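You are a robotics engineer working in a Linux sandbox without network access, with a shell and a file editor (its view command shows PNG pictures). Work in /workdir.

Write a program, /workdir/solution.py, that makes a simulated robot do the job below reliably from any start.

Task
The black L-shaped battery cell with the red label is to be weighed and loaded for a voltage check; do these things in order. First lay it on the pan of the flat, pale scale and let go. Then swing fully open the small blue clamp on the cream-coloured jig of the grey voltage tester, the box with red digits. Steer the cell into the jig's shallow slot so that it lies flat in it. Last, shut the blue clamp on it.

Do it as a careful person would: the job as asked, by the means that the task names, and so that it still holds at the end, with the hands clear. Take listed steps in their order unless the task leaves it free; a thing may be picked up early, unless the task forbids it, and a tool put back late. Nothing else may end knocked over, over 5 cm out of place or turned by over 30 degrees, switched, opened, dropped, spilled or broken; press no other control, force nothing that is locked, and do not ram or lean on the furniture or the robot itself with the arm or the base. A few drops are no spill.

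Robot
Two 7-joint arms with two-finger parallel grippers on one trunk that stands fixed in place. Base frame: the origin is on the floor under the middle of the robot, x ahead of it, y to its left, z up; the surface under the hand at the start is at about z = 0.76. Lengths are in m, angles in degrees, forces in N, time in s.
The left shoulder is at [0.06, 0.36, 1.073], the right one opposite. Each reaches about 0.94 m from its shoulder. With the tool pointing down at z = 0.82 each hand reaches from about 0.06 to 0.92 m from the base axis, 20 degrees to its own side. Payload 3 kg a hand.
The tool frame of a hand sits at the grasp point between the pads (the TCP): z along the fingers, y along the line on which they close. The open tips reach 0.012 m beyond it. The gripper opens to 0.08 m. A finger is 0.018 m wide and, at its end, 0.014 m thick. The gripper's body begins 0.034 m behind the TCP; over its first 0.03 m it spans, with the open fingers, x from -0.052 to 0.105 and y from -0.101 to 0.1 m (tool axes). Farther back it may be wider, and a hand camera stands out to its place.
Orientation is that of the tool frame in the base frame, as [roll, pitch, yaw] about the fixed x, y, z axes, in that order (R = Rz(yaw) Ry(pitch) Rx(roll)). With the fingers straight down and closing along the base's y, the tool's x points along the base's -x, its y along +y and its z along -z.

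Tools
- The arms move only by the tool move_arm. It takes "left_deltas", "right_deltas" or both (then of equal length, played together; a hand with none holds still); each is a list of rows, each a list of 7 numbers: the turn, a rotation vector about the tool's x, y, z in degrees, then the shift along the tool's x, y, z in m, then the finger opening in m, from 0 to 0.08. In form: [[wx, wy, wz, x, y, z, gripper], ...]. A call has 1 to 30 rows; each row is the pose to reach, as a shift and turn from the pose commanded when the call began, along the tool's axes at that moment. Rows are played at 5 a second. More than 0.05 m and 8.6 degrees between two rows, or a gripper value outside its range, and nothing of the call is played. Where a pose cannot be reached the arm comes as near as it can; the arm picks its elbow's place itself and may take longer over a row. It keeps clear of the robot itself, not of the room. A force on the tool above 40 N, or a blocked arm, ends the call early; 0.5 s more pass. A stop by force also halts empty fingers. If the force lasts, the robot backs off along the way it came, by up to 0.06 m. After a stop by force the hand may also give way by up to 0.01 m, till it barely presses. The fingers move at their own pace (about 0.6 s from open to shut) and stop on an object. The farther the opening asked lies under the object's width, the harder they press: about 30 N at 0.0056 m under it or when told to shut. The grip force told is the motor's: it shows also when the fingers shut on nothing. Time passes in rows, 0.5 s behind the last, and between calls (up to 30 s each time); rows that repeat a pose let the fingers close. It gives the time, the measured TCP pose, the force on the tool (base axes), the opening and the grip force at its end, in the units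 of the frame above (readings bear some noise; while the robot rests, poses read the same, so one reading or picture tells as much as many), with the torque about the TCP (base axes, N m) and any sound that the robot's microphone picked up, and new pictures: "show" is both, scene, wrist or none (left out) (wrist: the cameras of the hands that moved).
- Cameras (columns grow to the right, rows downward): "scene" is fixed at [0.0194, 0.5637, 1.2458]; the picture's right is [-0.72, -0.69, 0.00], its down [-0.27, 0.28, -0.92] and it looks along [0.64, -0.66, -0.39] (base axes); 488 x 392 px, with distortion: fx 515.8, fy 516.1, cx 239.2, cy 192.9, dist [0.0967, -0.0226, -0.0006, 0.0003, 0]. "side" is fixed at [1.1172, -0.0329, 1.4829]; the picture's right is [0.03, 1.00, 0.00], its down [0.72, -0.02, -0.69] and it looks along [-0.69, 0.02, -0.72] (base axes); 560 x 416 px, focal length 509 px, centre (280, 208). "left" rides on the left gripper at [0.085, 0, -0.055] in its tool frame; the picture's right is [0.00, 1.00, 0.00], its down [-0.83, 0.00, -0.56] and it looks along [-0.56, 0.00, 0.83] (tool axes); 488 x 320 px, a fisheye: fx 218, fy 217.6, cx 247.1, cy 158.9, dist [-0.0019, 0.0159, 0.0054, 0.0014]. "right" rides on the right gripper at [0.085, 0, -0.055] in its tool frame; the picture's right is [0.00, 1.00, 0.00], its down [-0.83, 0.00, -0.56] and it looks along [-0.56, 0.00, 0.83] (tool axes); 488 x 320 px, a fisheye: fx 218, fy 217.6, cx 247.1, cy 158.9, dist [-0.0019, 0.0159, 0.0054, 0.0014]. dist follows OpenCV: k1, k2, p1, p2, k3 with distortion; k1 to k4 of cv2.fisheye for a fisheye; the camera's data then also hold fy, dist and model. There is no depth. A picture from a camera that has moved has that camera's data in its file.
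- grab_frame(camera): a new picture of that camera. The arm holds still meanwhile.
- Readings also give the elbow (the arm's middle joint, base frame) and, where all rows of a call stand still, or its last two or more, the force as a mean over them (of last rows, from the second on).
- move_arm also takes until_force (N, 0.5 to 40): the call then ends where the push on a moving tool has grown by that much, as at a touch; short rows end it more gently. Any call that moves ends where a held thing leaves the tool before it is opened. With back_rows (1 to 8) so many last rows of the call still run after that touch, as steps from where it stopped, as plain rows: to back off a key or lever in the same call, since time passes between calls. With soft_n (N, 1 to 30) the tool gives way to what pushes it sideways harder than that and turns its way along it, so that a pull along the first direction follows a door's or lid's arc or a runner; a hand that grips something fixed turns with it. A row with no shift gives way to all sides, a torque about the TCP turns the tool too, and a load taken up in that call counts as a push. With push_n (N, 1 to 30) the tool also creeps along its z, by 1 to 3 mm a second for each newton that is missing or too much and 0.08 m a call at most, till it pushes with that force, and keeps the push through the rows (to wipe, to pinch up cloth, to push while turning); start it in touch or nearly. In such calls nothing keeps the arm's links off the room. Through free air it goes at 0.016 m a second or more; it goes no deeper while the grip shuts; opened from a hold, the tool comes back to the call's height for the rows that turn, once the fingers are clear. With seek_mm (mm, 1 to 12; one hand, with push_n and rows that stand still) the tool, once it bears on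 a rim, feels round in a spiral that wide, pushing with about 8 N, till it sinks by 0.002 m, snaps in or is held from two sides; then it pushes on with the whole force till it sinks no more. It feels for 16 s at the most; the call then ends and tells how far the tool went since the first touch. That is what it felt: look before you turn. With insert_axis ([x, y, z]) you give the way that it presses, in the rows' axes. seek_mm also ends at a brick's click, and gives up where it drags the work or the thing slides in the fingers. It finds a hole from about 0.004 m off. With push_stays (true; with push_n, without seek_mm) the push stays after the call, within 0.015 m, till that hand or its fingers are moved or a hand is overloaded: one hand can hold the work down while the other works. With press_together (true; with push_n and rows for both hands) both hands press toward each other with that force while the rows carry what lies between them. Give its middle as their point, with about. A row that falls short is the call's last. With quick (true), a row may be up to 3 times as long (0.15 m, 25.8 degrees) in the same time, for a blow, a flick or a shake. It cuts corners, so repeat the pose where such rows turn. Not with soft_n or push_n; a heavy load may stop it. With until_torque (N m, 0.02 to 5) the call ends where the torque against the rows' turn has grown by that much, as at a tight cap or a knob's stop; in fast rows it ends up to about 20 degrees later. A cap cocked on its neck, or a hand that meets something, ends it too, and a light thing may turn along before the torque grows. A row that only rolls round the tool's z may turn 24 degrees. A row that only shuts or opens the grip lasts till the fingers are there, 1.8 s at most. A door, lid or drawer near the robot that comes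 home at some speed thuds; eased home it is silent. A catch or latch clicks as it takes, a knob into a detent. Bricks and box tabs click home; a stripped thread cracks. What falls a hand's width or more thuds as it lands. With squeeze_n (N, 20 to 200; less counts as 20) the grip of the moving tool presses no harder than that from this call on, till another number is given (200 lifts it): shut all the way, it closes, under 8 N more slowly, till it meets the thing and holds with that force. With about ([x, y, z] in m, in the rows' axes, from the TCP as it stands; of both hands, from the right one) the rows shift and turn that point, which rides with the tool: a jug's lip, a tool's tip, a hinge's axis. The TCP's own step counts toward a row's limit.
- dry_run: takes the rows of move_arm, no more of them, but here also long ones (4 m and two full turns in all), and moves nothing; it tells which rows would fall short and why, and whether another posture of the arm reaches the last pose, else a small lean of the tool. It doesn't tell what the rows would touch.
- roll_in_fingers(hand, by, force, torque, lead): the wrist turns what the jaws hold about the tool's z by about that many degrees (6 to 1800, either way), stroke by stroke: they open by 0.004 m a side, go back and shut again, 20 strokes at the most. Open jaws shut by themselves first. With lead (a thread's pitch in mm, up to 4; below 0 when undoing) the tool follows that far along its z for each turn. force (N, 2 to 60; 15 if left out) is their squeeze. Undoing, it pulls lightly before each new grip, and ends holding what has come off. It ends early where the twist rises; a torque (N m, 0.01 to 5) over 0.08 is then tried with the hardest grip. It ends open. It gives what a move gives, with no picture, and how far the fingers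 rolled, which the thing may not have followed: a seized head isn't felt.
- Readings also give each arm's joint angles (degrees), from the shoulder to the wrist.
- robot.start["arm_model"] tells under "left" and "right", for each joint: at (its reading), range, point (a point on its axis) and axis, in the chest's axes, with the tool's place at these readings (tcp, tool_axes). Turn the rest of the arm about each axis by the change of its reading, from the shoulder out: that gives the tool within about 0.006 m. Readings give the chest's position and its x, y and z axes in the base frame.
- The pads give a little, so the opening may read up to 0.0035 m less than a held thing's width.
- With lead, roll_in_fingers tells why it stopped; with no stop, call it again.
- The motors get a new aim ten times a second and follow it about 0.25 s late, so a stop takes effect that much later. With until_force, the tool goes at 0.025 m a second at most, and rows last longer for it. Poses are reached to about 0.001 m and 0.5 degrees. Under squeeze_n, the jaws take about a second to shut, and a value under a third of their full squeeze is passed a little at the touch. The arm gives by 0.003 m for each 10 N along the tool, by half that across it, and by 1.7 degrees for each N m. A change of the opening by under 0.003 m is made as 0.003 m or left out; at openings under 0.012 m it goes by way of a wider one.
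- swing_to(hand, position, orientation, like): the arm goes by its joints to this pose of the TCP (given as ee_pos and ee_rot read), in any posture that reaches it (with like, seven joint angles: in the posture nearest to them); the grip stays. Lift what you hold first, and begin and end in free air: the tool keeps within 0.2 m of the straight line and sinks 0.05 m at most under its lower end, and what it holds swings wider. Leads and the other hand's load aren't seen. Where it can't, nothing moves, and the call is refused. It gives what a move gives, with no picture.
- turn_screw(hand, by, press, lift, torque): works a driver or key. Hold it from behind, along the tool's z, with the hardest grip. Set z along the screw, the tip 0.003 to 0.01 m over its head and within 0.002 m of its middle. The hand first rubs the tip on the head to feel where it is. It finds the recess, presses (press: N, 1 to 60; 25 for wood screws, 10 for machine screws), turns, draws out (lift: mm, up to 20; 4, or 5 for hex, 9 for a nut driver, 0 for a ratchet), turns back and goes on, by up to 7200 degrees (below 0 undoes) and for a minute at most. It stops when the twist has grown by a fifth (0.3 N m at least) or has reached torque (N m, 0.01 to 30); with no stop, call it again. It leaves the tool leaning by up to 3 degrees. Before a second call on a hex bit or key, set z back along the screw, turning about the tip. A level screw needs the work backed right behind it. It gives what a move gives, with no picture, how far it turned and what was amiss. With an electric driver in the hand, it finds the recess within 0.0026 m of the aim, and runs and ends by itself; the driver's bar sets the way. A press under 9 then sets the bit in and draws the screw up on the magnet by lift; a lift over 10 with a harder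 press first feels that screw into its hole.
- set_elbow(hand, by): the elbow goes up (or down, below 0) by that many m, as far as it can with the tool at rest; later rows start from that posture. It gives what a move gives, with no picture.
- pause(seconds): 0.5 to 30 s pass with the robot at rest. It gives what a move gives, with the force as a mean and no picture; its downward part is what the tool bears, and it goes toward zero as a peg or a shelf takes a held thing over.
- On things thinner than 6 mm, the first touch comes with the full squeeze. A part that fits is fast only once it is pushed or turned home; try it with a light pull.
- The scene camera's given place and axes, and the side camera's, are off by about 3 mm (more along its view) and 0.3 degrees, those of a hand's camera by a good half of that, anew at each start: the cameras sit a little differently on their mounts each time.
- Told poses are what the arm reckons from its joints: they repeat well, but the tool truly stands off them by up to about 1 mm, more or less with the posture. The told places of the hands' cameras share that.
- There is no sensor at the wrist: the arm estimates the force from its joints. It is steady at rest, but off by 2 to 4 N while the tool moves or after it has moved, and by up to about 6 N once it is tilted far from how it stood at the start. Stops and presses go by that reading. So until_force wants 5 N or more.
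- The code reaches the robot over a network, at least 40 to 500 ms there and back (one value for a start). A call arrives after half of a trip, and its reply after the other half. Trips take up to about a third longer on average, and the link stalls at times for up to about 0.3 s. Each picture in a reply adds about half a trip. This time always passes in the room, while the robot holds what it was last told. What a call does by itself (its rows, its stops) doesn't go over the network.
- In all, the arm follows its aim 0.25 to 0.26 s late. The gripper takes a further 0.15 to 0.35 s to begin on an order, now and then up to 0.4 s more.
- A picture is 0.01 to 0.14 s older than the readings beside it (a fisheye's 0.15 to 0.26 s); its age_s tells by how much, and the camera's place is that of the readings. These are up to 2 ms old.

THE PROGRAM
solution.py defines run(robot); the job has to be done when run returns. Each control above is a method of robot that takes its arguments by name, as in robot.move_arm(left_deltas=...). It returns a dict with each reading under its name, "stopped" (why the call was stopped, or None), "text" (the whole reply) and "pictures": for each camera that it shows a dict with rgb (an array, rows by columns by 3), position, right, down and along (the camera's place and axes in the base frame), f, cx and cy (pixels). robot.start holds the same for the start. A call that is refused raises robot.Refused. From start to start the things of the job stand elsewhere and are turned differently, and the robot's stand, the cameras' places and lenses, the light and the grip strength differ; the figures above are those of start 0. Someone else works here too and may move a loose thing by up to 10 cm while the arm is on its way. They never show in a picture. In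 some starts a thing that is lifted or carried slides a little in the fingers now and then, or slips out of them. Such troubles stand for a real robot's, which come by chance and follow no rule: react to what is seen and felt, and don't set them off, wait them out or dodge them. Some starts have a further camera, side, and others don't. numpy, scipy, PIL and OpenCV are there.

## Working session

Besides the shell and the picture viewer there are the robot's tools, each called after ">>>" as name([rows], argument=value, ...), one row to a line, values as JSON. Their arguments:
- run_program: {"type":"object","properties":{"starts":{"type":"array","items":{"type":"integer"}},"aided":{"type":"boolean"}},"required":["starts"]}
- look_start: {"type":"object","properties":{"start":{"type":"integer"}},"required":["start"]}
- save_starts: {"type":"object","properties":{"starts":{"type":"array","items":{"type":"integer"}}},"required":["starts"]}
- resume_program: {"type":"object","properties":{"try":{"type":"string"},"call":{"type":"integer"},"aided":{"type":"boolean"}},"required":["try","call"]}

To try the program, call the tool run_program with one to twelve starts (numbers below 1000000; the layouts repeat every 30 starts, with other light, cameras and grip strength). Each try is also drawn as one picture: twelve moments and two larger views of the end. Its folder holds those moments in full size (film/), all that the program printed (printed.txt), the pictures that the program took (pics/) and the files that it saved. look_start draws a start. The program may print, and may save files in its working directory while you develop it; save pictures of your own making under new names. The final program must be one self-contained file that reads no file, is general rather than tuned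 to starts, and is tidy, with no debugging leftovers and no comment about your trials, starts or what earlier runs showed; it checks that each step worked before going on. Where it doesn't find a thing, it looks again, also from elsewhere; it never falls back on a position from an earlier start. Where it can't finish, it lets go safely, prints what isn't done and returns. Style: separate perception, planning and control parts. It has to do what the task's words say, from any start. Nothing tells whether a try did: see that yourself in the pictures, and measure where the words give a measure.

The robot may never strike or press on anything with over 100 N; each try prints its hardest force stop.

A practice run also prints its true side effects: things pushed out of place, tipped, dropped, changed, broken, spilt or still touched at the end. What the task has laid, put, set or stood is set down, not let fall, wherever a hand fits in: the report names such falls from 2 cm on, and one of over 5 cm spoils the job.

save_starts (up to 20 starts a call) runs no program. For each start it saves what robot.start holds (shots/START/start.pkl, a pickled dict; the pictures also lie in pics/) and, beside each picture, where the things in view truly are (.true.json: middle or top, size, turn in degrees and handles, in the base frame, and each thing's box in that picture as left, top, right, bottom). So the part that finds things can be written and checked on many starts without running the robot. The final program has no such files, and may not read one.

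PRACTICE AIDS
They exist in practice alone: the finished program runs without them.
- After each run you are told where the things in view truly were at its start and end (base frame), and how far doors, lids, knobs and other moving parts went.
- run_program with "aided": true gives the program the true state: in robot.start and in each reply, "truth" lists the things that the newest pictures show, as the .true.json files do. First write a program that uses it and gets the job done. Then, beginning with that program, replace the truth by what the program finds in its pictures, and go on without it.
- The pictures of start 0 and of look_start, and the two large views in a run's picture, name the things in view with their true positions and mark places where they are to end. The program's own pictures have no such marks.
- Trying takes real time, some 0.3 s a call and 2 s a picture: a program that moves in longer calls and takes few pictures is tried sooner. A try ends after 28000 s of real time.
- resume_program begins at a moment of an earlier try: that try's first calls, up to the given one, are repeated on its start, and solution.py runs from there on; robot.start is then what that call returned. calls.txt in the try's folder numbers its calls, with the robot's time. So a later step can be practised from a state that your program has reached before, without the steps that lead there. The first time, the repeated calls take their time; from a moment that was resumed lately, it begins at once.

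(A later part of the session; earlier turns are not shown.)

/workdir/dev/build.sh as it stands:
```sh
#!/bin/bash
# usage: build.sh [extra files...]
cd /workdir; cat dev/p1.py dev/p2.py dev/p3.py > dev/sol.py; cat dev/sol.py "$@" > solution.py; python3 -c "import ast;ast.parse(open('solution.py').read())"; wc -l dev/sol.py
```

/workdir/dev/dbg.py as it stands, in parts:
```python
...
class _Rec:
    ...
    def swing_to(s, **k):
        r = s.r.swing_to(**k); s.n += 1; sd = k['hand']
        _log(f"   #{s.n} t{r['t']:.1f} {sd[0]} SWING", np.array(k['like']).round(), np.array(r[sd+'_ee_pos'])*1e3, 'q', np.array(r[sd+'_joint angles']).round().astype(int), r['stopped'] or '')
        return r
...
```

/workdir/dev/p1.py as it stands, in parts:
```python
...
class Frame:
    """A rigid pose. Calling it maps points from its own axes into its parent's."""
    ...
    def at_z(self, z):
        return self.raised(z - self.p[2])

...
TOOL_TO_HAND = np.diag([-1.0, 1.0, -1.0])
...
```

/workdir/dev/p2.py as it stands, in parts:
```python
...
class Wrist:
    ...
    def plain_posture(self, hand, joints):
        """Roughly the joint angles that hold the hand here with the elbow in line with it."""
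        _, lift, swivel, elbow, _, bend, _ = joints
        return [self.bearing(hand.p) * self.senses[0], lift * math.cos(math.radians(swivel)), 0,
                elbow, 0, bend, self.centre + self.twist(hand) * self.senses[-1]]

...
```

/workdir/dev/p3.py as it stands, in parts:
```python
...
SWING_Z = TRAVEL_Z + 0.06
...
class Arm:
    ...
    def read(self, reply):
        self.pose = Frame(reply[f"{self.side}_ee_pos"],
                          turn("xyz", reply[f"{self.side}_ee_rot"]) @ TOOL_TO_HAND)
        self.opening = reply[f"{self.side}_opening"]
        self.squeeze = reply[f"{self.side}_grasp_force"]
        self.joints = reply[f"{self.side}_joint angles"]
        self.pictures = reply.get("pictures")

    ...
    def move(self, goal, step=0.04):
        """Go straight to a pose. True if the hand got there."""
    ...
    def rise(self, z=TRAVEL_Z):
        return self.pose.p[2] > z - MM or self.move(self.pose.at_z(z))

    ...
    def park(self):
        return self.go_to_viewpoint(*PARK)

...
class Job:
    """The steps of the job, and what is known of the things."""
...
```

```bash
cd /workdir; grep -n "PLACED\|FETCHED" runs/018_start29/log.txt; awk '/PLACED 0.31/{f=1} f{print; n++} n>70{exit}' runs/018_start29/log.txt | cut -c1-420
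```

```text
112:== PLACED 0.32 0.35 -20
203:== FETCHED [9.8 12.5 -12.8 y-0.3 t0.4]
249:== PLACED 0.31 0.28 120
== PLACED 0.31 0.28 120
   #164 t422.1 r n5 g0.046  [325.1 279.5 844.8] [-179.9    0.   120.5] F [-0.2 -0.7 -1. ] op 0.0462 0.0 q [ 82  43 -17  92  16  48 118]  ['right hand out of reach, approached as far as the arm can: row 1 (row 1: the arm would meet the other arm; short by 0.037 m and 0.0 degrees)']
   #165 t423.2 r n5 g0.046  [325.1 279.5 844.7] [-179.9    0.   120.5] F [-0.1 -0.7 -0.9] op 0.0462 0.0 q [ 82  43 -17  92  16  48 118]  ['right hand out of reach, approached as far as the arm can: row 1 (row 1: the arm would meet the other arm; short by 0.039 m and 0.0 degrees)']
   #166 t424.2 r n5 g0.046  [325.1 279.5 844.7] [-179.9    0.   120.5] F [-0.1 -0.6 -0.9] op 0.0462 0.0 q [ 82  43 -17  92  16  48 118]  ['right hand out of reach, approached as far as the arm can: row 1 (row 1: the arm would meet the other arm; short by 0.039 m and 0.0 degrees)']
   #167 t425.8 r n5 g0.08  [325.1 279.5 844.7] [-179.9    0.   120.5] F [-0.2 -0.7 -0.9] op 0.0801 0.1 q [ 82  43 -17  92  16  48 118]  ['right hand out of reach, approached as far as the arm can: row 1 (row 1: the arm would meet the other arm; short by 0.039 m and 0.0 degrees)']
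   #168 t426.9 r n5 g0.08  [325.1 279.5 844.7] [-179.9    0.   120.5] F [-0.1 -0.7 -0.8] op 0.0801 0.1 q [ 82  43 -17  92  16  48 118]  ['right hand out of reach, approached as far as the arm can: row 1 (row 1: the arm would meet the other arm; short by 0.039 m and 0.0 degrees)']
   #169 t428.0 r n5 g0.08  [325.1 279.5 844.7] [-179.9    0.   120.5] F [-0.1 -0.7 -0.9] op 0.0801 0.0 q [ 82  43 -17  92  16  48 118]  ['right hand out of reach, approached as far as the arm can: row 1 (row 1: the arm would meet the other arm; short by 0.039 m and 0.0 degrees)']
> survey
   #170 t429.3 l n2 g0.08  [ 359.4  620.5 1100.1] [180.   -0.1 179.9] F [-0.8 -1.2  0.5] op 0.0801 0.0 q [-39 -28  -2 142  -1  66 -40]  
   #171 t430.3 r n5 g0.08  [325.1 279.5 844.7] [-179.9    0.   120.5] F [-0.1 -0.7 -1. ] op 0.0801 0.1 q [ 82  43 -17  92  16  48 118]  ['right hand out of reach, approached as far as the arm can: row 1 (row 1: the arm would meet the other arm; short by 0.039 m and 0.0 degrees)']
   #172 t431.4 r n5 g0.08  [325.1 279.5 844.7] [-179.9    0.   120.5] F [-0.2 -0.7 -0.9] op 0.0801 0.1 q [ 82  43 -17  92  16  48 118]  ['right hand out of reach, approached as far as the arm can: row 1 (row 1: the arm would meet the other arm; short by 0.039 m and 0.0 degrees)']
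   #173 t432.5 r n5 g0.08  [325.1 279.5 844.7] [-179.9    0.   120.5] F [-0.1 -0.7 -0.8] op 0.0801 0.1 q [ 82  43 -17  92  16  48 118]  ['right hand out of reach, approached as far as the arm can: row 1 (row 1: the arm would meet the other arm; short by 0.039 m and 0.0 degrees)']
   #174 look right v30 [325.1 279.5 844.7 y-59.5 t0.1] TRUE [0.311, 0.282, 0.762] y120.0 t0
< measure_mount -> [ 3.2 -0.3 -0.5] (0.1s)
   #175 t435.0 r n5 g0.08  [325.1 279.5 844.7] [-179.9    0.   120.5] F [-0.1 -0.8 -0.9] op 0.0801 0.1 q [ 82  43 -17  92  16  48 118]  ['right hand out of reach, approached as far as the arm can: row 1 (row 1: the arm would meet the other arm; short by 0.039 m and 0.0 degrees)']
   #176 t436.1 r n5 g0.08  [325.1 279.5 844.7] [-179.9    0.   120.5] F [-0.1 -0.8 -0.8] op 0.0801 0.0 q [ 82  43 -17  92  16  48 118]  ['right hand out of reach, approached as far as the arm can: row 1 (row 1: the arm would meet the other arm; short by 0.039 m and 0.0 degrees)']
   #177 t437.1 r n5 g0.08  [325.1 279.5 844.7] [-179.9    0.   120.5] F [ 0.  -0.8 -0.9] op 0.0801 0.0 q [ 82  43 -17  92  16  48 118]  ['right hand out of reach, approached as far as the arm can: row 1 (row 1: the arm would meet the other arm; short by 0.039 m and 0.0 degrees)']
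   #178 look right v31 [325.1 279.5 844.7 y-59.5 t0.1] TRUE [0.311, 0.282, 0.762] y120.0 t0
< measure_mount -> [ 3.3 -0.3 -0.5] (0.1s)
   #179 t439.6 r n5 g0.08  [325.1 279.5 844.7] [-179.9    0.   120.5] F [-0.2 -0.8 -0.9] op 0.0801 0.1 q [ 82  43 -17  92  16  48 118]  ['right hand out of reach, approached as far as the arm can: row 1 (row 1: the arm would meet the other arm; short by 0.039 m and 0.0 degrees)']
   #180 t440.6 r n5 g0.08  [325.1 279.5 844.7] [-179.9    0.   120.5] F [-0.2 -0.8 -0.8] op 0.0801 0.0 q [ 82  43 -17  92  16  48 118]  ['right hand out of reach, approached as far as the arm can: row 1 (row 1: the arm would meet the other arm; short by 0.039 m and 0.0 degrees)']
   #181 t441.7 r n5 g0.08  [325.1 279.5 844.7] [-179.9    0.   120.5] F [-0.2 -0.8 -0.8] op 0.0801 0.0 q [ 82  43 -17  92  16  48 118]  ['right hand out of reach, approached as far as the arm can: row 1 (row 1: the arm would meet the other arm; short by 0.039 m and 0.0 degrees)']
   #182 t445.0 l n12 g0.08  [ 450.4  200.  1081.6] [-179.8  -20.  -179.8] F [-1.4 -0.1 -0.8] op 0.0801 0.0 q [-19 -13  36 126  13  84  11]  
   #183 t446.3 l n2 g0.08  [ 450.6  200.3 1080.1] [-179.7  -20.   179.7] F [-2.4  0.3  0.6] op 0.0801 0.2 q [-19 -13  36 126  13  84  11]  
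   #184 t448.6 l SWING [ 22. -11.   0. 126.   0.  84.  21.] [ 450.8  200.4 1079.9] q [ 23 -10  -3 127   6  82  18] 
   #185 look left v32 [450.7 200.3 1080.0 y-0.3 t19.8] TRUE [0.311, 0.282, 0.762] y120.0 t0
< measure_mount -> [ 1.2 -1.  -1.2] (0.1s)
   #186 t451.8 l n5 g0.08  [ 479.8  199.3 1080. ] [-179.9    2.6  179.8] F [-2.8 -1.8 -0.2] op 0.0801 0.1 q [ 22 -19   0 138  -1  58  22]  
   #187 look left v33 [479.8 199.3 1080.1 y-0.2 t2.6] TRUE [0.311, 0.282, 0.762] y120.0 t0
< measure_mount -> [ 1.6 -1.4 -1. ] (0.1s)
< find scale 18 -> [647.3 274.1 777.1 y-0.0 t0.0] (2.4s)
< find jig 17.6 -> [597.8 -79.8 778.0 y-0.3 t0.0] (3.7s)
< find cell 18 -> None (6.6s)
< find cell 0 -> [309.2 282.3 759.6 y119.9 t0.0] (6.8s)
< find_cell [647.3 274.1 777.1 y-0.0 t0.0] [597.8 -79.8 778.0 y-0.3 t0.0] -> [309.2 282.3 759.6 y119.9 t0.0] (13.4s)
< survey -> None (20.4s)
> pick
< choose_grip [309.2 282.3 759.6 y119.9 t0.0] -> R0
   #188 t476.4 l n12 g0.08  [ 357.6  620.3 1099.5] [-179.7    0.2 -180. ] F [-2.  -2.2  0.9] op 0.0801 0.0 q [  0 -35 -36 142 -21  69 -23]  
   #189 t477.7 l n2 g0.08  [ 360.8  619.9 1099.5] [ 179.8   -0.1 -180. ] F [-3.9 -1.3 -0.8] op 0.0801 0.0 q [  0 -35 -36 142 -21  69 -22]  
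   #190 t479.8 l SWING [-41. -28.   0. 142.   0.  69. -42.] [ 360.5  620.1 1099.8] q [-37 -28  -3 142  -2  65 -39] 
   #191 t481.4 r n5 g0.046  [325.5 279.8 854.1] [-180.     0.1  120.5] F [-1.2 -1.2 -0.8] op 0.0522 0.1 q [ 82  42 -17  92  15  48 118]  ['right hand out of reach, approached as far as the arm can: row 1 (row 1: the arm would meet the other arm; short by 0.029 m and 0.0 degrees)']
   #192 t482.5 r n5 g0.046  [325.6 279.8 854.2] [-180.     0.1  120.5] F [-1.  -1.1 -0.8] op 0.0462 0.0 q [ 82  42 -17  92  15  48 118]  ['right hand out of reach, approached as far as the arm can: row 1 (row 1: the arm would meet the other arm; short by 0.037 m and 0.0 degrees)']
   #193 t483.6 r n5 g0.046  [325.6 279.8 854.1] [-180.     0.1  120.5] F [-1.1 -1.1 -0.9] op 0.0462 0.1 q [ 82  42 -17  92  15  48 118]  ['right hand out of reach, approached as far as the arm can: row 1 (row 1: the arm would meet the other arm; short by 0.036 m and 0.0 degrees)']
< pick -> False (0.0s)
> pick
< choose_grip [309.2 282.3 759.6 y119.9 t0.0] -> R0
   #194 t484.6 r n5 g0.046  [325.6 279.8 854.1] [-180.     0.1  120.5] F [-1.2 -1.1 -1. ] op 0.0462 0.2 q [ 82  42 -17  92  15  48 118]  ['right hand out of reach, approached as far as the arm can: row 1 (row 1: the arm would meet the other arm; short by 0.037 m and 0.0 degrees)']
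   #195 t485.7 r n5 g0.046  [325.6 279.8 854.1] [-180.     0.1  120.5] F [-1.  -1.1 -1. ] op 0.0462 0.1 q [ 82  42 -17  92  15  48 118]  ['right hand out of reach, approached as far as the arm can: row 1 (row 1: the arm would meet the other arm; short by 0.037 m and 0.0 degrees)']
   #196 t486.8 r n5 g0.046  [325.5 279.8 854.1] [-180.     0.1  120.5] F [-1.  -1.2 -0.9] op 0.0462 0.1 q [ 82  42 -17  92  15  48 118]  ['right hand out of reach, approached as far as the arm can: row 1 (row 1: the arm would meet the other arm; short by 0.037 m and 0.0 degrees)']
< pick -> False (0.0s)
> pick
< choose_grip [309.2 282.3 759.6 y119.9 t0.0] -> R0
   #197 t487.9 r n5 g0.046  [325.6 279.8 854.1] [-180.     0.1  120.5] F [-1.1 -1.1 -0.9] op 0.0462 0.1 q [ 82  42 -17  92  15  48 118]  ['right hand out of reach, approached as far as the arm can: row 1 (row 1: the arm would meet the other arm; short by 0.037 m and 0.0 degrees)']
   #198 t489.0 r n5 g0.046  [325.6 279.8 854.1] [-180.     0.1  120.5] F [-1.1 -1.1 -0.9] op 0.0462 0.1 q [ 82  42 -17  92  15  48 118]  ['right hand out of reach, approached as far as the arm can: row 1 (row 1: the arm would meet the other arm; short by 0.037 m and 0.0 degrees)']
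   #199 t490.1 r n5 g0.046  [325.5 279.8 854.1] [-180.     0.1  120.5] F [-1.  -1.1 -0.9] op 0.0462 0.2 q [ 82  42 -17  92  15  48 118]  ['right hand out of reach, approached as far as the arm can: row 1 (row 1: the arm would meet the other arm; short by 0.037 m and 0.0 degrees)']
< pick -> False (0.0s)
> pick
< choose_grip [309.2 282.3 759.6 y119.9 t0.0] -> R0
   #200 t491.1 r n5 g0.046  [325.6 279.8 854.1] [-180.     0.1  120.5] F [-1.  -1.1 -1. ] op 0.0462 0.0 q [ 82  42 -17  92  15  48 118]  ['right hand out of reach, approached as far as the arm can: row 1 (row 1: the arm would meet the other arm; short by 0.037 m and 0.0 degrees)']
   #201 t492.2 r n5 g0.046  [325.6 279.8 854.1] [-180.     0.1  120.5] F [-1.1 -1.  -1. ] op 0.0462 0.0 q [ 82  42 -17  92  15  48 118]  ['right hand out of reach, approached as far as the arm can: row 1 (row 1: the arm would meet the other arm; short by 0.037 m and 0.0 degrees)']
   #202 t493.3 r n5 g0.046  [325.6 279.8 854.1] [-180.     0.1  120.5] F [-1.1 -1.1 -0.9] op 0.0462 0.0 q [ 82  42 -17  92  15  48 118]  ['right hand out of reach, approached as far as the arm can: row 1 (row 1: the arm would meet the other arm; short by 0.037 m and 0.0 degrees)']
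< pick -> False (0.0s)
> pick
< choose_grip [309.2 282.3 759.6 y119.9 t0.0] -> R2
   #203 t494.4 r n5 g0.046  [325.6 279.8 854.1] [-180.     0.1  120.5] F [-1.1 -1.2 -1. ] op 0.0462 0.0 q [ 82  42 -17  92  15  48 118]  ['right hand out of reach, approached as far as the arm can: row 1 (row 1: the arm would meet the other arm; short by 0.037 m and 0.0 degrees)']
   #204 t495.5 r n5 g0.046  [325.6 279.8 854.1] [-180.     0.1  120.5] F [-1.1 -1.  -0.9] op 0.0462 0.0 q [ 82  42 -17  92  15  48 118]  ['right hand out of reach, approached as far as the arm can: row 1 (row 1: the arm would meet the other arm; short by 0.037 m and 0.0 degrees)']
   #205 t496.6 r n5 g0.046  [325.6 279.8 854.1] [-180.     0.1  120.5] F [-1.1 -1.1 -0.9] op 0.0462 0.1 q [ 82  42 -17  92  15  48 118]  ['right hand out of reach, approached as far as the arm can: row 1 (row 1: the arm would meet the other arm; short by 0.037 m and 0.0 degrees)']
< pick -> False (0.0s)
> pick
< choose_grip [309.2 282.3 759.6 y119.9 t0.0] -> R3
```

```bash
cd /workdir; sed -n 150,215p runs/018_start29/log.txt | cut -c1-220
```

```text
   #98 t264.9 r n2 g0.046  [ 305.9  340.1 1000.5] [180.    0.  161.3] F [-0.5 -0.2 -0.5] op 0.0458 0.0 q [-73 -58 115  68  51  82  68]  
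   #99 t266.4 r n3 g0.046  [ 305.6  340.3 1060.6] [179.9  -0.1 161.3] F [-0.8 -0.2 -0.9] op 0.0458 0.1 q [-75 -56 113  61  50  89  70]  
   #100 t272.3 r SWING [71. 22.  0. 61.  0. 89. 87.] [ 305.5  340.7 1060.6] q [70 38  2 64 -1 77 90] 
   #101 t275.6 r n7 g0.046  [306.  339.  851.8] [179.9  -0.1 161.3] F [ 0.  -0.8  0.1] op 0.0458 0.0 q [ 44  57  39  75 -37  60 107]  
   #102 look right v18 [306.1 339.1 852.1 y-18.7 t0.1] TRUE [0.32, 0.349, 0.762] y-20.0 t0
< track_lying_cell [319.1 349.1 760.0 y-18.7 t0.0] -> [319.3 349.1 759.8 y-20.0 t0.0] (0.9s)
   #103 t279.3 r n3 g0.046  [305.9 341.2 797.7] [-179.8    0.2  160. ] F [-1.  -0.3  0.3] op 0.0458 0.2 q [ 46  62  36  72 -38  57 108]  
   #104 look right v19 [306.1 341.1 797.8 y-20.0 t0.3] TRUE [0.32, 0.349, 0.762] y-20.0 t0
< track_lying_cell [319.3 349.1 759.8 y-20.0 t0.0] -> [319.6 349.0 759.6 y-20.0 t0.0] (0.7s)
   #105 t282.6 r n2 g0.046  [307.  340.  795.3] [-180.    -0.2  160. ] F [-1.3 -0.2  0.4] op 0.0458 0.1 q [ 46  62  36  73 -38  56 108]  
   #106 t287.0 r n19 g0.046 {'until_force': 6} [306.3 340.7 772. ] [-180.    -0.2  160. ] F [-1.1 -0.9  1.3] op 0.0458 0.0 q [ 47  65  34  71 -38  55 108] row 18 (right hand): F changed by as much as 
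   #107 t288.3 r n2 g0.046  [306.5 340.7 772. ] [-180.    -0.3  160. ] F [-1.1 -1.1  1.2] op 0.0462 0.2 q [ 47  65  34  71 -38  55 108]  
   #108 t290.8 r n5 g0.0 {'squeeze_n': 25} [306.5 340.9 772.1] [-179.8    0.2  160. ] F [-1.  -1.1  0.7] op 0.035 22.0 q [ 48  65  34  71 -38  56 108]  
   #109 t292.4 r n4 g0.0  [305.9 340.  804.1] [-179.7    0.1  160. ] F [-1.1  0.  -0.8] op 0.035 22.2 q [ 47  61  35  73 -37  57 108]  
   #110 look right v20 [305.8 340.0 804.0 y-20.0 t0.3] TRUE [0.32, 0.349, 0.794] y-20.0 t0
< track held [319.5 348.3 791.1 y-20.1 t0.2] -> [319.5 348.3 791.1 y-20.1 t0.2] (0.3s)
< track_held_cell [9.5 12.2 -12.5 y-0.0 t0.3] -> [319.5 348.3 791.1 y-20.1 t0.2] (1.0s)
< pick -> True (2.8s)
> put_aside
   #111 t296.4 r n4 g0.0  [392.5 341.6 805.1] [179.7   0.  160. ] F [-0.9  0.4 -0.7] op 0.035 21.6 q [ 46  68  33  58 -35  62  98]  
   #112 t299.1 r n9 g0.0  [403.4 322.8 804.7] [-179.8    0.  -150.9] F [-1.7  0.3  0.1] op 0.035 22.4 q [ 40  68  40  63 -42  63  51]  
   #113 look right v21 [403.5 322.7 804.5 y29.1 t0.2] TRUE [0.406, 0.338, 0.794] y29.0 t0
< track held [406.5 338.1 791.5 y29.0 t0.2] -> [406.5 338.1 791.5 y29.0 t0.2] (0.2s)
< track_held_cell [10.0 12.5 -12.8 y-0.1 t0.2] -> [406.5 338.1 791.5 y29.0 t0.2] (0.9s)
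   #114 t306.2 r n22 g0.0 {'until_force': 6} [402.8 323.3 772.4] [-179.7   -0.3 -150.9] F [-0.5 -0.7  1.2] op 0.035 21.9 q [ 41  71  39  61 -42  61  51] row 20 (right hand): F changed by as much as 
< lower [406.0 338.0 760.0 y29.1 t0.0] -> -0.5975666669336688 (0.0s)
   #115 t308.3 r n5 g0.046  [402.8 323.3 772.4] [-179.7   -0.2 -150.9] F [-0.1 -0.8  1.1] op 0.0458 0.1 q [ 41  71  39  61 -42  61  51]  
   #116 t310.0 r n4 g0.046  [403.1 321.9 841.8] [-179.7   -0.2 -150.9] F [-1.9 -1.3 -0.6] op 0.0458 0.0 q [ 39  64  40  64 -40  65  50]  
   #117 t311.2 r n2 g0.046  [402.7 323.5 842.6] [-179.7   -0.3 -150.9] F [-1.7 -1.6 -1.1] op 0.0458 0.1 q [ 40  64  40  64 -40  65  50]  
< put_aside -> True (1.0s)
> pick
< choose_grip [406.0 338.0 760.0 y29.1 t0.0] -> 0
   #118 t313.1 r n5 g0.08  [ 402.7  324.2 1000.9] [-179.8   -0.2 -150.8] F [ 0.5 -0.5 -1.3] op 0.0801 0.0 q [ 40  55  45  57 -36  80  48]  
   #119 t318.8 r n24 g0.08  [ 361.  -619.8 1101.9] [ 179.8   -0.2 -179.9] F [-0.4  0.9 -0.3] op 0.0801 0.1 q [-36 -28  -5 142  -2  66 -39]  
   #120 t319.9 r n1 g0.08  [ 360.3 -620.1 1100.4] [-179.5    0.  -179.9] F [ 0.   0.1 -0.2] op 0.0801 0.1 q [-36 -28  -4 142  -3  65 -39]  
   #121 t322.6 l n9 g0.046  [ 404.1  321.9 1000.2] [-179.9    0.3 -150.9] F [-2.  -0.8  0.9] op 0.0458 0.0 q [-23 -35  30 160  21  53  19]  
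   #122 t324.1 l n3 g0.046  [ 404.5  322.3 1059.6] [-179.8    0.3 -150.9] F [-2.6 -1.2 -0.8] op 0.0458 0.2 q [-23 -40  28 154  20  64  19]  
   #123 t325.9 l SWING [  6. -36.   0. 154.   0.  64.  34.] [ 404.2  322.1 1059.5] q [  5 -36   1 155   1  61  35] 
   #124 t328.2 l n7 g0.046  [403.8 322.1 851.7] [ 180.     0.  -150.9] F [-1.2 -1.8  0.9] op 0.0458 0.1 q [  4  -5   2 166   1  19  35]  
   #125 look left v22 [403.8 322.2 851.8 y29.1 t0.1] TRUE [0.406, 0.339, 0.762] y29.0 t0
< track_lying_cell [406.0 338.0 760.0 y29.1 t0.0] -> [405.1 338.1 759.8 y29.1 t0.0] (0.6s)
   #126 t331.5 l n3 g0.046  [403.  322.7 798.1] [-179.9    0.  -150.9] F [-1.2 -1.1  1.3] op 0.0458 0.0 q [  4   8   2 165  -1   8  36]  
   #127 look left v23 [403.1 322.8 798.1 y29.1 t0.1] TRUE [0.406, 0.339, 0.762] y29.0 t0
< track_lying_cell [405.1 338.1 759.8 y29.1 t0.0] -> [405.7 338.4 760.1 y29.0 t0.0] (0.9s)
   #128 t334.9 l n2 g0.046  [403.2 322.9 796.1] [-179.9    0.  -150.9] F [-0.1 -0.5  2.1] op 0.0458 0.1 q [  4   8   2 164  -2   7  36]  
   #129 t338.7 l n18 g0.046 {'until_force': 6} [403.8 323.2 772.5] [ 179.6   -0.1 -150.8] F [-2.4 -1.4  1.2] op 0.0458 0.1 q [  6  14   0 163  -3   3  37] row 15 (left hand): F changed by as much as  
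   #130 t340.0 l n2 g0.046  [403.8 323.2 772.5] [ 179.6   -0.1 -150.8] F [-2.4 -1.3  1.4] op 0.0458 0.1 q [  6  14  -1 163  -3   3  37]  
   #131 t342.5 l n5 g0.0 {'squeeze_n': 25} [403.8 323.1 772.5] [ 179.6   -0.1 -150.8] F [-2.8 -1.2  0.9] op 0.035 22.4 q [  6  14   0 163  -3   3  37]  
   #132 t344.1 l n4 g0.0  [403.5 323.1 804.5] [ 179.6   -0.1 -150.8] F [-1.2 -2.2 -1.1] op 0.035 22.0 q [  6   6   0 165  -2  10  37]  
   #133 look left v24 [403.5 323.0 804.4 y29.2 t0.4] TRUE [0.405, 0.338, 0.794] y29.0 t0
< track held [405.9 338.8 791.7 y28.9 t0.1] -> [405.9 338.8 791.7 y28.9 t0.1] (0.2s)
< track_held_cell [9.1 12.4 -12.4 y-0.2 t0.4] -> [405.9 338.8 791.7 y28.9 t0.1] (0.9s)
< pick -> True (2.5s)
== FETCHED [9.8 12.5 -12.8 y-0.3 t0.4]
> put_aside
   #134 t349.8 l n13 g0.0  [390.  321.2 804.3] [179.7  -0.2 129.8] F [ 0.5 -0.5  0.6] op 0.035 22.3 q [ -8   5  12 167 -11   8 -36]  
   #135 look left v25 [390.0 321.2 804.3 y-50.2 t0.4] TRUE [0.405, 0.322, 0.794] y-50.0 t0
< track held [404.6 322.4 791.8 y-50.1 t0.5] -> [404.6 322.4 791.8 y-50.1 t0.5] (0.2s)
< track_held_cell [9.8 12.5 -12.8 y-0.3 t0.4] -> [404.6 322.4 791.8 y-50.1 t0.5] (0.9s)
   #136 t356.6 l n22 g0.0 {'until_force': 6} [391.4 321.  772.4] [179.7   0.  129.5] F [-1.9 -1.4 -0.3] op 0.035 21.9 q [  0  14   1 165 -20   2 -29] row 19 (left hand): F changed by as much as  
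< lower [406.0 322.0 760.0 y-50.4 t0.0] -> -0.10619784894161377 (0.0s)
   #137 t358.9 l n5 g0.046  [391.5 321.  772.4] [179.7   0.  129.5] F [-1.6 -1.7 -0.4] op 0.0458 0.0 q [  0  14   1 165 -20   2 -29]  
   #138 t360.5 l n4 g0.046  [391.1 322.4 841.9] [179.8   0.5 129.5] F [-1.8 -1.8  0.4] op 0.0458 0.1 q [-13  -5  22 168   7  16 -49]  
   #139 t361.8 l n2 g0.046  [391.3 321.  842.8] [179.7   0.  129.5] F [-0.9 -1.2 -1.3] op 0.0458 0.0 q [-13  -5  22 168   6  16 -48]  
< put_aside -> True (0.9s)
> pick
```

```bash
cd /workdir; sed -n 215,250p runs/018_start29/log.txt | cut -c1-200; sed -n 160,168p runs/018_start29/calls.txt | cut -c1-200; python3 dev/summ.py runs/017_start59 runs/017_start89 runs/017_start119 | cut -c1-700
cat > dev/esc.py <<'EOF'

def run(robot):
    r = _Rec(robot); job = Job(r); a = job.right; a.grip = 0.046
    print(a.joints, a.pose.p, robot.start.get('right_elbow'), robot.start.get('left_elbow'))
    rep = robot.set_elbow(hand='right', by=0.1); a.read(rep); print(rep['text'][:300]); print(a.joints, a.pose.p, rep['right_elbow'])
    print(a.rise(), a.joints, a.pose.p)
    if a.pose.p[2] < 0.99:
        rep = robot.set_elbow(hand='right', by=-0.1); a.read(rep); print(a.joints, a.pose.p, rep['right_elbow'])
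        print(a.rise(), a.joints, a.pose.p)
    print(a.park(), a.joints)
EOF
dev/build.sh dev/dbg.py dev/esc.py
```

```text
> pick
< choose_grip [406.0 322.0 760.0 y-50.4 t0.0] -> R1
   #140 t363.7 l n5 g0.08  [ 391.6  320.2 1000.4] [179.7   0.  129.5] F [-0.5  0.2 -1.6] op 0.0801 0.0 q [ -9 -35  17 162  12  52 -53]  
   #141 t366.4 l n9 g0.08  [ 361.1  620.1 1100.2] [179.8  -0.1 179.9] F [-1.8 -1.5  0.5] op 0.0801 0.1 q [-39 -28  -1 142  -1  65 -40]  
   #142 t367.6 l n2 g0.08  [ 360.6  619.  1100.5] [179.7   0.  179.9] F [-0.1 -1.8  0.7] op 0.0801 0.1 q [-39 -28  -1 142  -1  65 -40]  
   #143 t373.3 r n24 g0.046  [ 389.8  321.9 1000. ] [-180.    -0.1  -50.5] F [-0.5  0.  -0.4] op 0.0458 0.1 q [ 41  50  40  62 -30  77 -53]  
   #144 t374.4 r n1 g0.046  [391.  320.6 999.8] [-179.8    0.   -50.6] F [-0.7  0.8 -0.2] op 0.0458 0.1 q [ 41  50  40  63 -30  76 -53]  
   #145 t375.9 r n3 g0.046  [ 390.8  320.5 1060.7] [-179.9    0.   -50.1] F [-0.4  1.4 -0.2] op 0.0458 0.1 q [ 43  49  40  55 -29  84 -55]  
   #146 t378.1 r SWING [ 64.  38.   0.  55.   0.  84. -68.] [ 390.3  320.2 1060.6] q [ 63  43   1  56  -1  81 -66] 
   #147 t380.3 r n7 g0.046  [390.5 321.8 852.1] [180.   -0.1 -50.5] F [-1.6 -0.2  0. ] op 0.0458 0.1 q [ 62  53   3  70  -3  57 -64]  
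   #148 look right v26 [390.7 321.8 852.2 y129.5 t0.1] TRUE [0.407, 0.322, 0.762] y-51.0 t0
< track_lying_cell [406.0 322.0 760.0 y-50.4 t0.0] -> [407.3 322.3 759.6 y-50.6 t0.0] (0.8s)
   #149 t383.9 r n3 g0.046  [391.8 321.7 797.2] [180.   -0.1 -50.5] F [-1.1 -0.6  0.2] op 0.0458 0.0 q [ 63  59   1  68  -2  53 -65]  
   #150 look right v27 [391.9 321.8 797.3 y129.5 t0.1] TRUE [0.407, 0.322, 0.762] y-51.0 t0
< track_lying_cell [407.3 322.3 759.6 y-50.6 t0.0] -> [407.0 322.7 759.1 y-50.7 t0.0] (0.9s)
   #151 t387.3 r n2 g0.046  [391.2 321.9 795.5] [-180.     0.2  -50.8] F [-0.4 -0.7 -0.7] op 0.0458 0.1 q [ 63  59   1  68  -1  53 -65]  
   #152 t391.7 r n19 g0.046 {'until_force': 6} [391.4 322.3 771.8] [179.9   0.2 -50.8] F [-1.  -0.4  0.2] op 0.0462 0.0 q [ 63  62   2  66  -2  52 -64] row 17 (right hand): F changed by as much as 
   #153 t392.9 r n2 g0.046  [391.4 322.4 771.8] [-180.     0.2  -50.8] F [-0.9 -0.4  0.1] op 0.0462 0.0 q [ 63  62   2  66  -2  52 -64]  
   #154 t395.8 r n5 g0.0 {'squeeze_n': 25} [391.3 322.5 771.9] [-180.     0.2  -50.8] F [-0.7 -0.3 -0.2] op 0.035 22.4 q [ 63  62   2  66  -2  52 -64]  
   #155 t397.5 r n4 g0.0  [391.3 322.3 804.9] [179.9  -0.3 -50.8] F [-0.8 -1.2 -1. ] op 0.035 22.3 q [ 63  58   2  68  -2  54 -64]  
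   #156 look right v28 [391.3 322.4 804.8 y129.2 t0.3] TRUE [0.408, 0.322, 0.795] y-51.0 t1
< track held [408.0 323.2 792.0 y-51.5 t0.2] -> [408.0 323.2 792.1 y-51.5 t0.3] (0.2s)
< track_held_cell [-9.8 -12.3 -12.7 y-179.9 t0.2] -> [408.0 323.2 792.1 y-51.5 t0.3] (0.9s)
< pick -> True (2.7s)
   #157 t405.3 r n24 g0.0  [404.8 264.  804. ] [179.8   0.  142. ] F [-0.6  0.   0.3] op 0.035 22.0 q [ 83  53 -27  84  29  49  84]  
   #158 t407.0 r n4 g0.0  [406.5 256.2 804.8] [-179.9   -0.1  120.4] F [-0.3  0.7 -1.2] op 0.035 22.5 q [ 85  53 -30  86  32  50 103]  
   #159 t409.0 r n4 g0.0  [326.5 278.  804. ] [-179.9   -0.1  120.5] F [ 0.3 -0.1 -0.2] op 0.035 22.3 q [ 90  49 -26  91  28  46 111]  
   #160 look right v29 [326.6 277.9 803.9 y-59.5 t0.1] TRUE [0.312, 0.28, 0.794] y120.0 t0
< track held [311.7 278.7 790.5 y120.0 t1.1] -> [311.7 278.7 790.5 y120.0 t1.0] (0.2s)
< track_held_cell [-9.9 -13.4 -12.7 y179.3 t0.1] -> [311.7 278.7 790.5 y120.0 t1.0] (0.9s)
   #161 t416.6 r n22 g0.0 {'until_force': 6} [325.7 279.5 772.3] [-179.9    0.   120.5] F [-0.8  0.2  1.2] op 0.035 22.3 q [ 88  53 -25  89  29  44 111] row 22 (right hand): F changed by as much as 
< lower [310.0 280.0 760.0 y120.0 t0.0] -> -1.9853396276283686 (0.0s)
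   #162 t418.9 r n5 g0.046  [325.7 279.5 772.3] [-179.9    0.   120.5] F [-0.6  0.2  0.7] op 0.0462 0.0 q [ 88  53 -25  89  29  44 111]  
   #163 t421.0 r n4 g0.046  [324.9 279.5 842. ] [-179.9    0.   120.5] F [-0.6 -0.8 -0.5] op 0.0462 0.0 q [ 82  43 -17  92  16  47 118]  
== PLACED 0.31 0.28 120
   #164 t422.1 r n5 g0.046  [325.1 279.5 844.8] [-179.9    0.   120.5] F [-0.2 -0.7 -1. ] op 0.0462 0.0 q [ 82  43 -17  92  16  48 118]  ['right hand out of reach, approached as far as the arm can: ro
160 410.1 s move_arm
161 416.6 s move_arm
162 418.9 s move_arm
163 421.0 s move_arm
164 422.1 s move_arm
165 423.2 s move_arm
166 424.2 s move_arm
167 425.8 s move_arm
168 426.9 s move_arm
017_start59 SURVEY g0 swing pick- g0 pick- g0 pick- g0 pick- g1 pick- g2 swing pick+ aside low-0.3 g0 swing pick+ low0.56 pan+ cl0.0 cl62.0 g0 pick+ line2 low0.64 slot+ swing cl62.0 <['heard: click']> cl0.0
017_start89 SURVEY g0 swing pick- g0 pick- g0 pick- g0 pick- g1 pick- g2 swing pick+ aside low0.03 g0 swing pick+ low0.75 pan+ cl-1.0 cl61.0 g0 pick+ line2 low1.24 slot+ cl61.0 <['heard: click']> cl0.0
017_start119 SURVEY g0 pick- g0 pick- g0 pick- g0 pick- g2 pick+ aside low-3.4 g0 swing pick+ SLIP giveback refind g0 pick+ low0.45 pan+ cl1.0 cl62.0 g0 pick+ line2 low0.44 slot+ swing cl62.0 <['heard: click']> cl1.0
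1154 dev/sol.py
```

>>> resume_program(try="018_start29", call=163)

```text
start 29: the program ran to its end; ended at 434 s after 11 calls; force stops 0; side effects: none; picture: runs/019_start29/film.png
truly, at the start (base frame, m): red-flagged battery cell middle [0.321, 0.251, 0.762], turned -155.0 degrees; small steel-top scale pan top [0.668, 0.275, 0.778], turned -90.0 degrees; blue tester clamp middle [0.648, -0.111, 0.796], turned to -0.0 degrees (shut 0.0, open 62.0); tester jig top [0.6, -0.08, 0.778], turned -90.0 degrees; gauge zero key middle [0.57, 0.1, 0.921], slid to -0.0 (shut 0.0, open 0.002); orange gauge lifter middle [0.588, 0.125, 0.828], slid to -0.0 (shut 0.0, open 0.02); small steel-top scale tare button middle [0.564, 0.22, 0.779], slid to -0.0 (shut 0.0, open 0.002); thickness gauge middle [0.625, 0.1, 0.855], turned -90.0 degrees; small steel-top scale middle [0.65, 0.275, 0.769], turned -90.0 degrees; cell tabs middle [0.309, 0.204, 0.762], turned to -0.0 degrees (shut 0.0, open 20.0); battery cell middle [0.474, -0.473, 0.862], turned -89.0 degrees; battery cell middle [0.375, -0.475, 0.862], turned -88.0 degrees; cell tabs middle [0.512, -0.503, 0.863], turned to 17.4 degrees (shut 0.0, open 20.0); cell tabs middle [0.413, -0.505, 0.863], turned to 17.4 degrees (shut 0.0, open 20.0); tester power switch middle [0.687, -0.028, 0.801], turned to 22.0 degrees (shut -22.0, open 22.0); cell tabs middle [0.314, -0.507, 0.863], turned to 17.4 degrees (shut 0.0, open 20.0)
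truly, at the end (base frame, m): red-flagged battery cell middle [0.311, 0.282, 0.762], turned 120.0 degrees; small steel-top scale pan top [0.668, 0.275, 0.778], turned -90.0 degrees; blue tester clamp middle [0.648, -0.111, 0.796], turned to -0.0 degrees (shut 0.0, open 62.0); tester jig top [0.6, -0.08, 0.778], turned -90.0 degrees; cell tabs middle [0.263, 0.29, 0.761], turned to -1.5 degrees (shut 0.0, open 20.0); small steel-top scale tare button middle [0.564, 0.22, 0.779], slid to -0.0 (shut 0.0, open 0.002); orange gauge lifter middle [0.588, 0.125, 0.828], slid to -0.0 (shut 0.0, open 0.02); gauge zero key middle [0.57, 0.1, 0.921], slid to -0.0 (shut 0.0, open 0.002); small steel-top scale middle [0.65, 0.275, 0.769], turned -90.0 degrees; thickness gauge middle [0.625, 0.1, 0.855], turned -90.0 degrees; lot card middle [0.585, 0.76, 0.76], turned -97.0 degrees
truly, parts that move: blue tester clamp turns from 0 (shut) to 62 (open) degrees: -0 at the start, -0 to -0 on the way, -0 at the end; gauge zero key slides from 0 (shut) to 2 (open) mm: -0 at the start, -0 to -0 on the way, -0 at the end; orange gauge lifter slides from 0 (shut) to 20 (open) mm: -0 at the start, -0 to -0 on the way, -0 at the end; small steel-top scale tare button slides from 0 (shut) to 2 (open) mm: -0 at the start, -0 to -0 on the way, -0 at the end; cell tabs turns from 0 (shut) to 20 (open) degrees: -0 at the start, -0 to -0 on the way, -0 at the end; cell tabs turns from 0 (shut) to 20 (open) degrees: 17.4 at the start, 17.4 to 17.4 on the way, 17.4 at the end; cell tabs turns from 0 (shut) to 20 (open) degrees: 17.4 at the start, 17.4 to 17.4 on the way, 17.4 at the end; tester power switch turns from -22 (shut) to 22 (open) degrees: 22 at the start, 22 to 22 on the way, 22 at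 the end
[81.8, 42.9, -16.9, 92.2, 15.7, 47.4, 117.9] [0.3 0.3 0.8] [0.1231, -0.093, 1.251] [0.0009, 0.3149, 1.3909]
t: 422.2
left_ee_pos: [0.3603, 0.6196, 1.1002]
left_ee_rot: [180.0, 0.0, 179.9]
left_wrist_force: [-1.1, -0.7, 1.1]
left_wrist_torque: [0.03, 0.04, 0.0]
left_opening: 0.0801
left_grasp_force: 0.1
left_joint angles: [-39.1, -27.9, -1.6, 142.3, -0.8, 65.6, -40.3]
left_elbow: [-0.0, 0.3149, 1.3911]
rig
[81.8, 42.9, -16.9, 92.2, 15.7, 47.4, 118.0] [0.3 0.3 0.8] [0.1231, -0.093, 1.251]
False [81.8, 42.6, -17.0, 92.2, 15.6, 47.6, 118.0] [0.3 0.3 0.8]
[81.8, 42.6, -17.0, 92.2, 15.7, 47.6, 118.0] [0.3 0.3 0.8] [0.123, -0.0939, 1.252]
False [81.8, 42.6, -17.0, 92.2, 15.7, 47.6, 118.0] [0.3 0.3 0.8]
False [81.8, 42.6, -17.0, 92.2, 15.7, 47.6, 118.0]
```

```bash
cd /workdir; cat > dev/esc.py <<'EOF'

def run(robot):
    r = _Rec(robot); job = Job(r); a = job.right; a.grip = 0.046
    goal = a.pose.at_z(SWING_Z)
    angles = Rotation.from_matrix(goal.R @ TOOL_TO_HAND).as_euler("xyz", degrees=True)
    like = [float(angle) for angle in a.wrist.plain_posture(goal, a.joints)]
    try:
        rep = robot.swing_to(hand='right', position=goal.p.tolist(), orientation=angles.tolist(), like=like); a.read(rep)
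        print('swung', rep['t'], rep['stopped'], a.joints, a.pose.p * 1000)
    except robot.Refused as e: 
        print('refused', e)
        print(a.move(a.pose @ Frame() if False else Frame(a.pose.p + (0.06, -0.03, 0), a.pose.R)), a.joints, a.pose.p*1000)
        print(a.rise(), a.joints, a.pose.p*1000)
    print(a.park(), a.joints)
EOF
dev/build.sh dev/dbg.py dev/esc.py
```

```text
1154 dev/sol.py
```

>>> resume_program(try="018_start29", call=163)

```text
start 29: the program ran to its end; ended at 438 s after 4 calls; force stops 0; side effects: none; picture: runs/020_start29/film.png
truly, at the start (base frame, m): red-flagged battery cell middle [0.321, 0.251, 0.762], turned -155.0 degrees; small steel-top scale pan top [0.668, 0.275, 0.778], turned -90.0 degrees; blue tester clamp middle [0.648, -0.111, 0.796], turned to -0.0 degrees (shut 0.0, open 62.0); tester jig top [0.6, -0.08, 0.778], turned -90.0 degrees; gauge zero key middle [0.57, 0.1, 0.921], slid to -0.0 (shut 0.0, open 0.002); orange gauge lifter middle [0.588, 0.125, 0.828], slid to -0.0 (shut 0.0, open 0.02); small steel-top scale tare button middle [0.564, 0.22, 0.779], slid to -0.0 (shut 0.0, open 0.002); thickness gauge middle [0.625, 0.1, 0.855], turned -90.0 degrees; small steel-top scale middle [0.65, 0.275, 0.769], turned -90.0 degrees; cell tabs middle [0.309, 0.204, 0.762], turned to -0.0 degrees (shut 0.0, open 20.0); battery cell middle [0.474, -0.473, 0.862], turned -89.0 degrees; battery cell middle [0.375, -0.475, 0.862], turned -88.0 degrees; cell tabs middle [0.512, -0.503, 0.863], turned to 17.4 degrees (shut 0.0, open 20.0); cell tabs middle [0.413, -0.505, 0.863], turned to 17.4 degrees (shut 0.0, open 20.0); tester power switch middle [0.687, -0.028, 0.801], turned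 to 22.0 degrees (shut -22.0, open 22.0); cell tabs middle [0.314, -0.507, 0.863], turned to 17.4 degrees (shut 0.0, open 20.0)
truly, at the end (base frame, m): red-flagged battery cell middle [0.311, 0.282, 0.762], turned 120.0 degrees; small steel-top scale pan top [0.668, 0.275, 0.778], turned -90.0 degrees; blue tester clamp middle [0.648, -0.111, 0.796], turned to -0.0 degrees (shut 0.0, open 62.0); tester jig top [0.6, -0.08, 0.778], turned -90.0 degrees; cell tabs middle [0.317, -0.631, 0.863], turned to 12.7 degrees (shut 0.0, open 20.0); battery cell middle [0.279, -0.601, 0.862], turned -89.0 degrees; cell tray middle [0.376, -0.537, 0.861], turned -89.0 degrees; battery cell middle [0.477, -0.597, 0.862], turned -89.0 degrees; cell tray middle [0.376, -0.537, 0.852], turned -89.0 degrees; cell tabs middle [0.314, -0.507, 0.863], turned to 17.4 degrees (shut 0.0, open 20.0); cell tabs middle [0.413, -0.505, 0.863], turned to 17.4 degrees (shut 0.0, open 20.0); cell tray middle [0.376, -0.537, 0.842], turned -89.0 degrees; battery cell middle [0.375, -0.475, 0.862], turned -88.0 degrees; cell tray middle [0.376, -0.537, 0.833], turned -89.0 degrees; cell tabs middle [0.515, -0.627, 0.863], turned to 16.5 degrees (shut 0.0, open 20.0); battery cell middle [0.276, -0.478, 0.862], turned -89.0 degrees
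truly, parts that move: blue tester clamp turns from 0 (shut) to 62 (open) degrees: -0 at the start, -0 to -0 on the way, -0 at the end; gauge zero key slides from 0 (shut) to 2 (open) mm: -0 at the start, -0 to -0 on the way, -0 at the end; orange gauge lifter slides from 0 (shut) to 20 (open) mm: -0 at the start, -0 to -0 on the way, -0 at the end; small steel-top scale tare button slides from 0 (shut) to 2 (open) mm: -0 at the start, -0 to -0 on the way, -0 at the end; cell tabs turns from 0 (shut) to 20 (open) degrees: -0 at the start, -0 to -0 on the way, -0 at the end; cell tabs turns from 0 (shut) to 20 (open) degrees: 17.4 at the start, 17.4 to 17.4 on the way, 17.4 at the end; cell tabs turns from 0 (shut) to 20 (open) degrees: 17.4 at the start, 17.4 to 17.4 on the way, 17.4 at the end; tester power switch turns from -22 (shut) to 22 (open) degrees: 22 at the start, 22 to 22 on the way, 22 at the end
swung 423.3 None [109.2, 40.7, -58.8, 81.3, 34.7, 77.3, 108.5] [ 325.2  280.1 1060. ]
True [-105.3, -50.2, 52.3, 139.7, 38.2, 79.3, -73.7]
```

```bash
cd /workdir; cat runs/020_start29/log.txt | cut -c1-260; tail -5 runs/020_start29/calls.txt
```

```text
   #1 t429.2 r n24 g0.08  [ 358.3 -620.8 1099.9] [179.9  -0.2 180. ] F [-0.8  1.1 -0.5] op 0.0801 0.0 q [  98   35 -144  142   21   70  -59]  
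   #2 t430.4 r n2 g0.08  [ 359.9 -619.4 1100.2] [-180.    -0.1  179.9] F [-1.2  0.4 -0.4] op 0.0801 0.0 q [  98   35 -144  141   21   70  -59]  
   #3 t437.9 r SWING [ -41.  -28.    0.  141.    0.   70. -152.] [ 360.  -619.1 1100.3] q [-105  -50   52  140   38   79  -74] 
163 421.0 s move_arm
164 423.3 s swing_to
165 429.2 s move_arm
166 430.4 s move_arm
167 437.9 s swing_to
```

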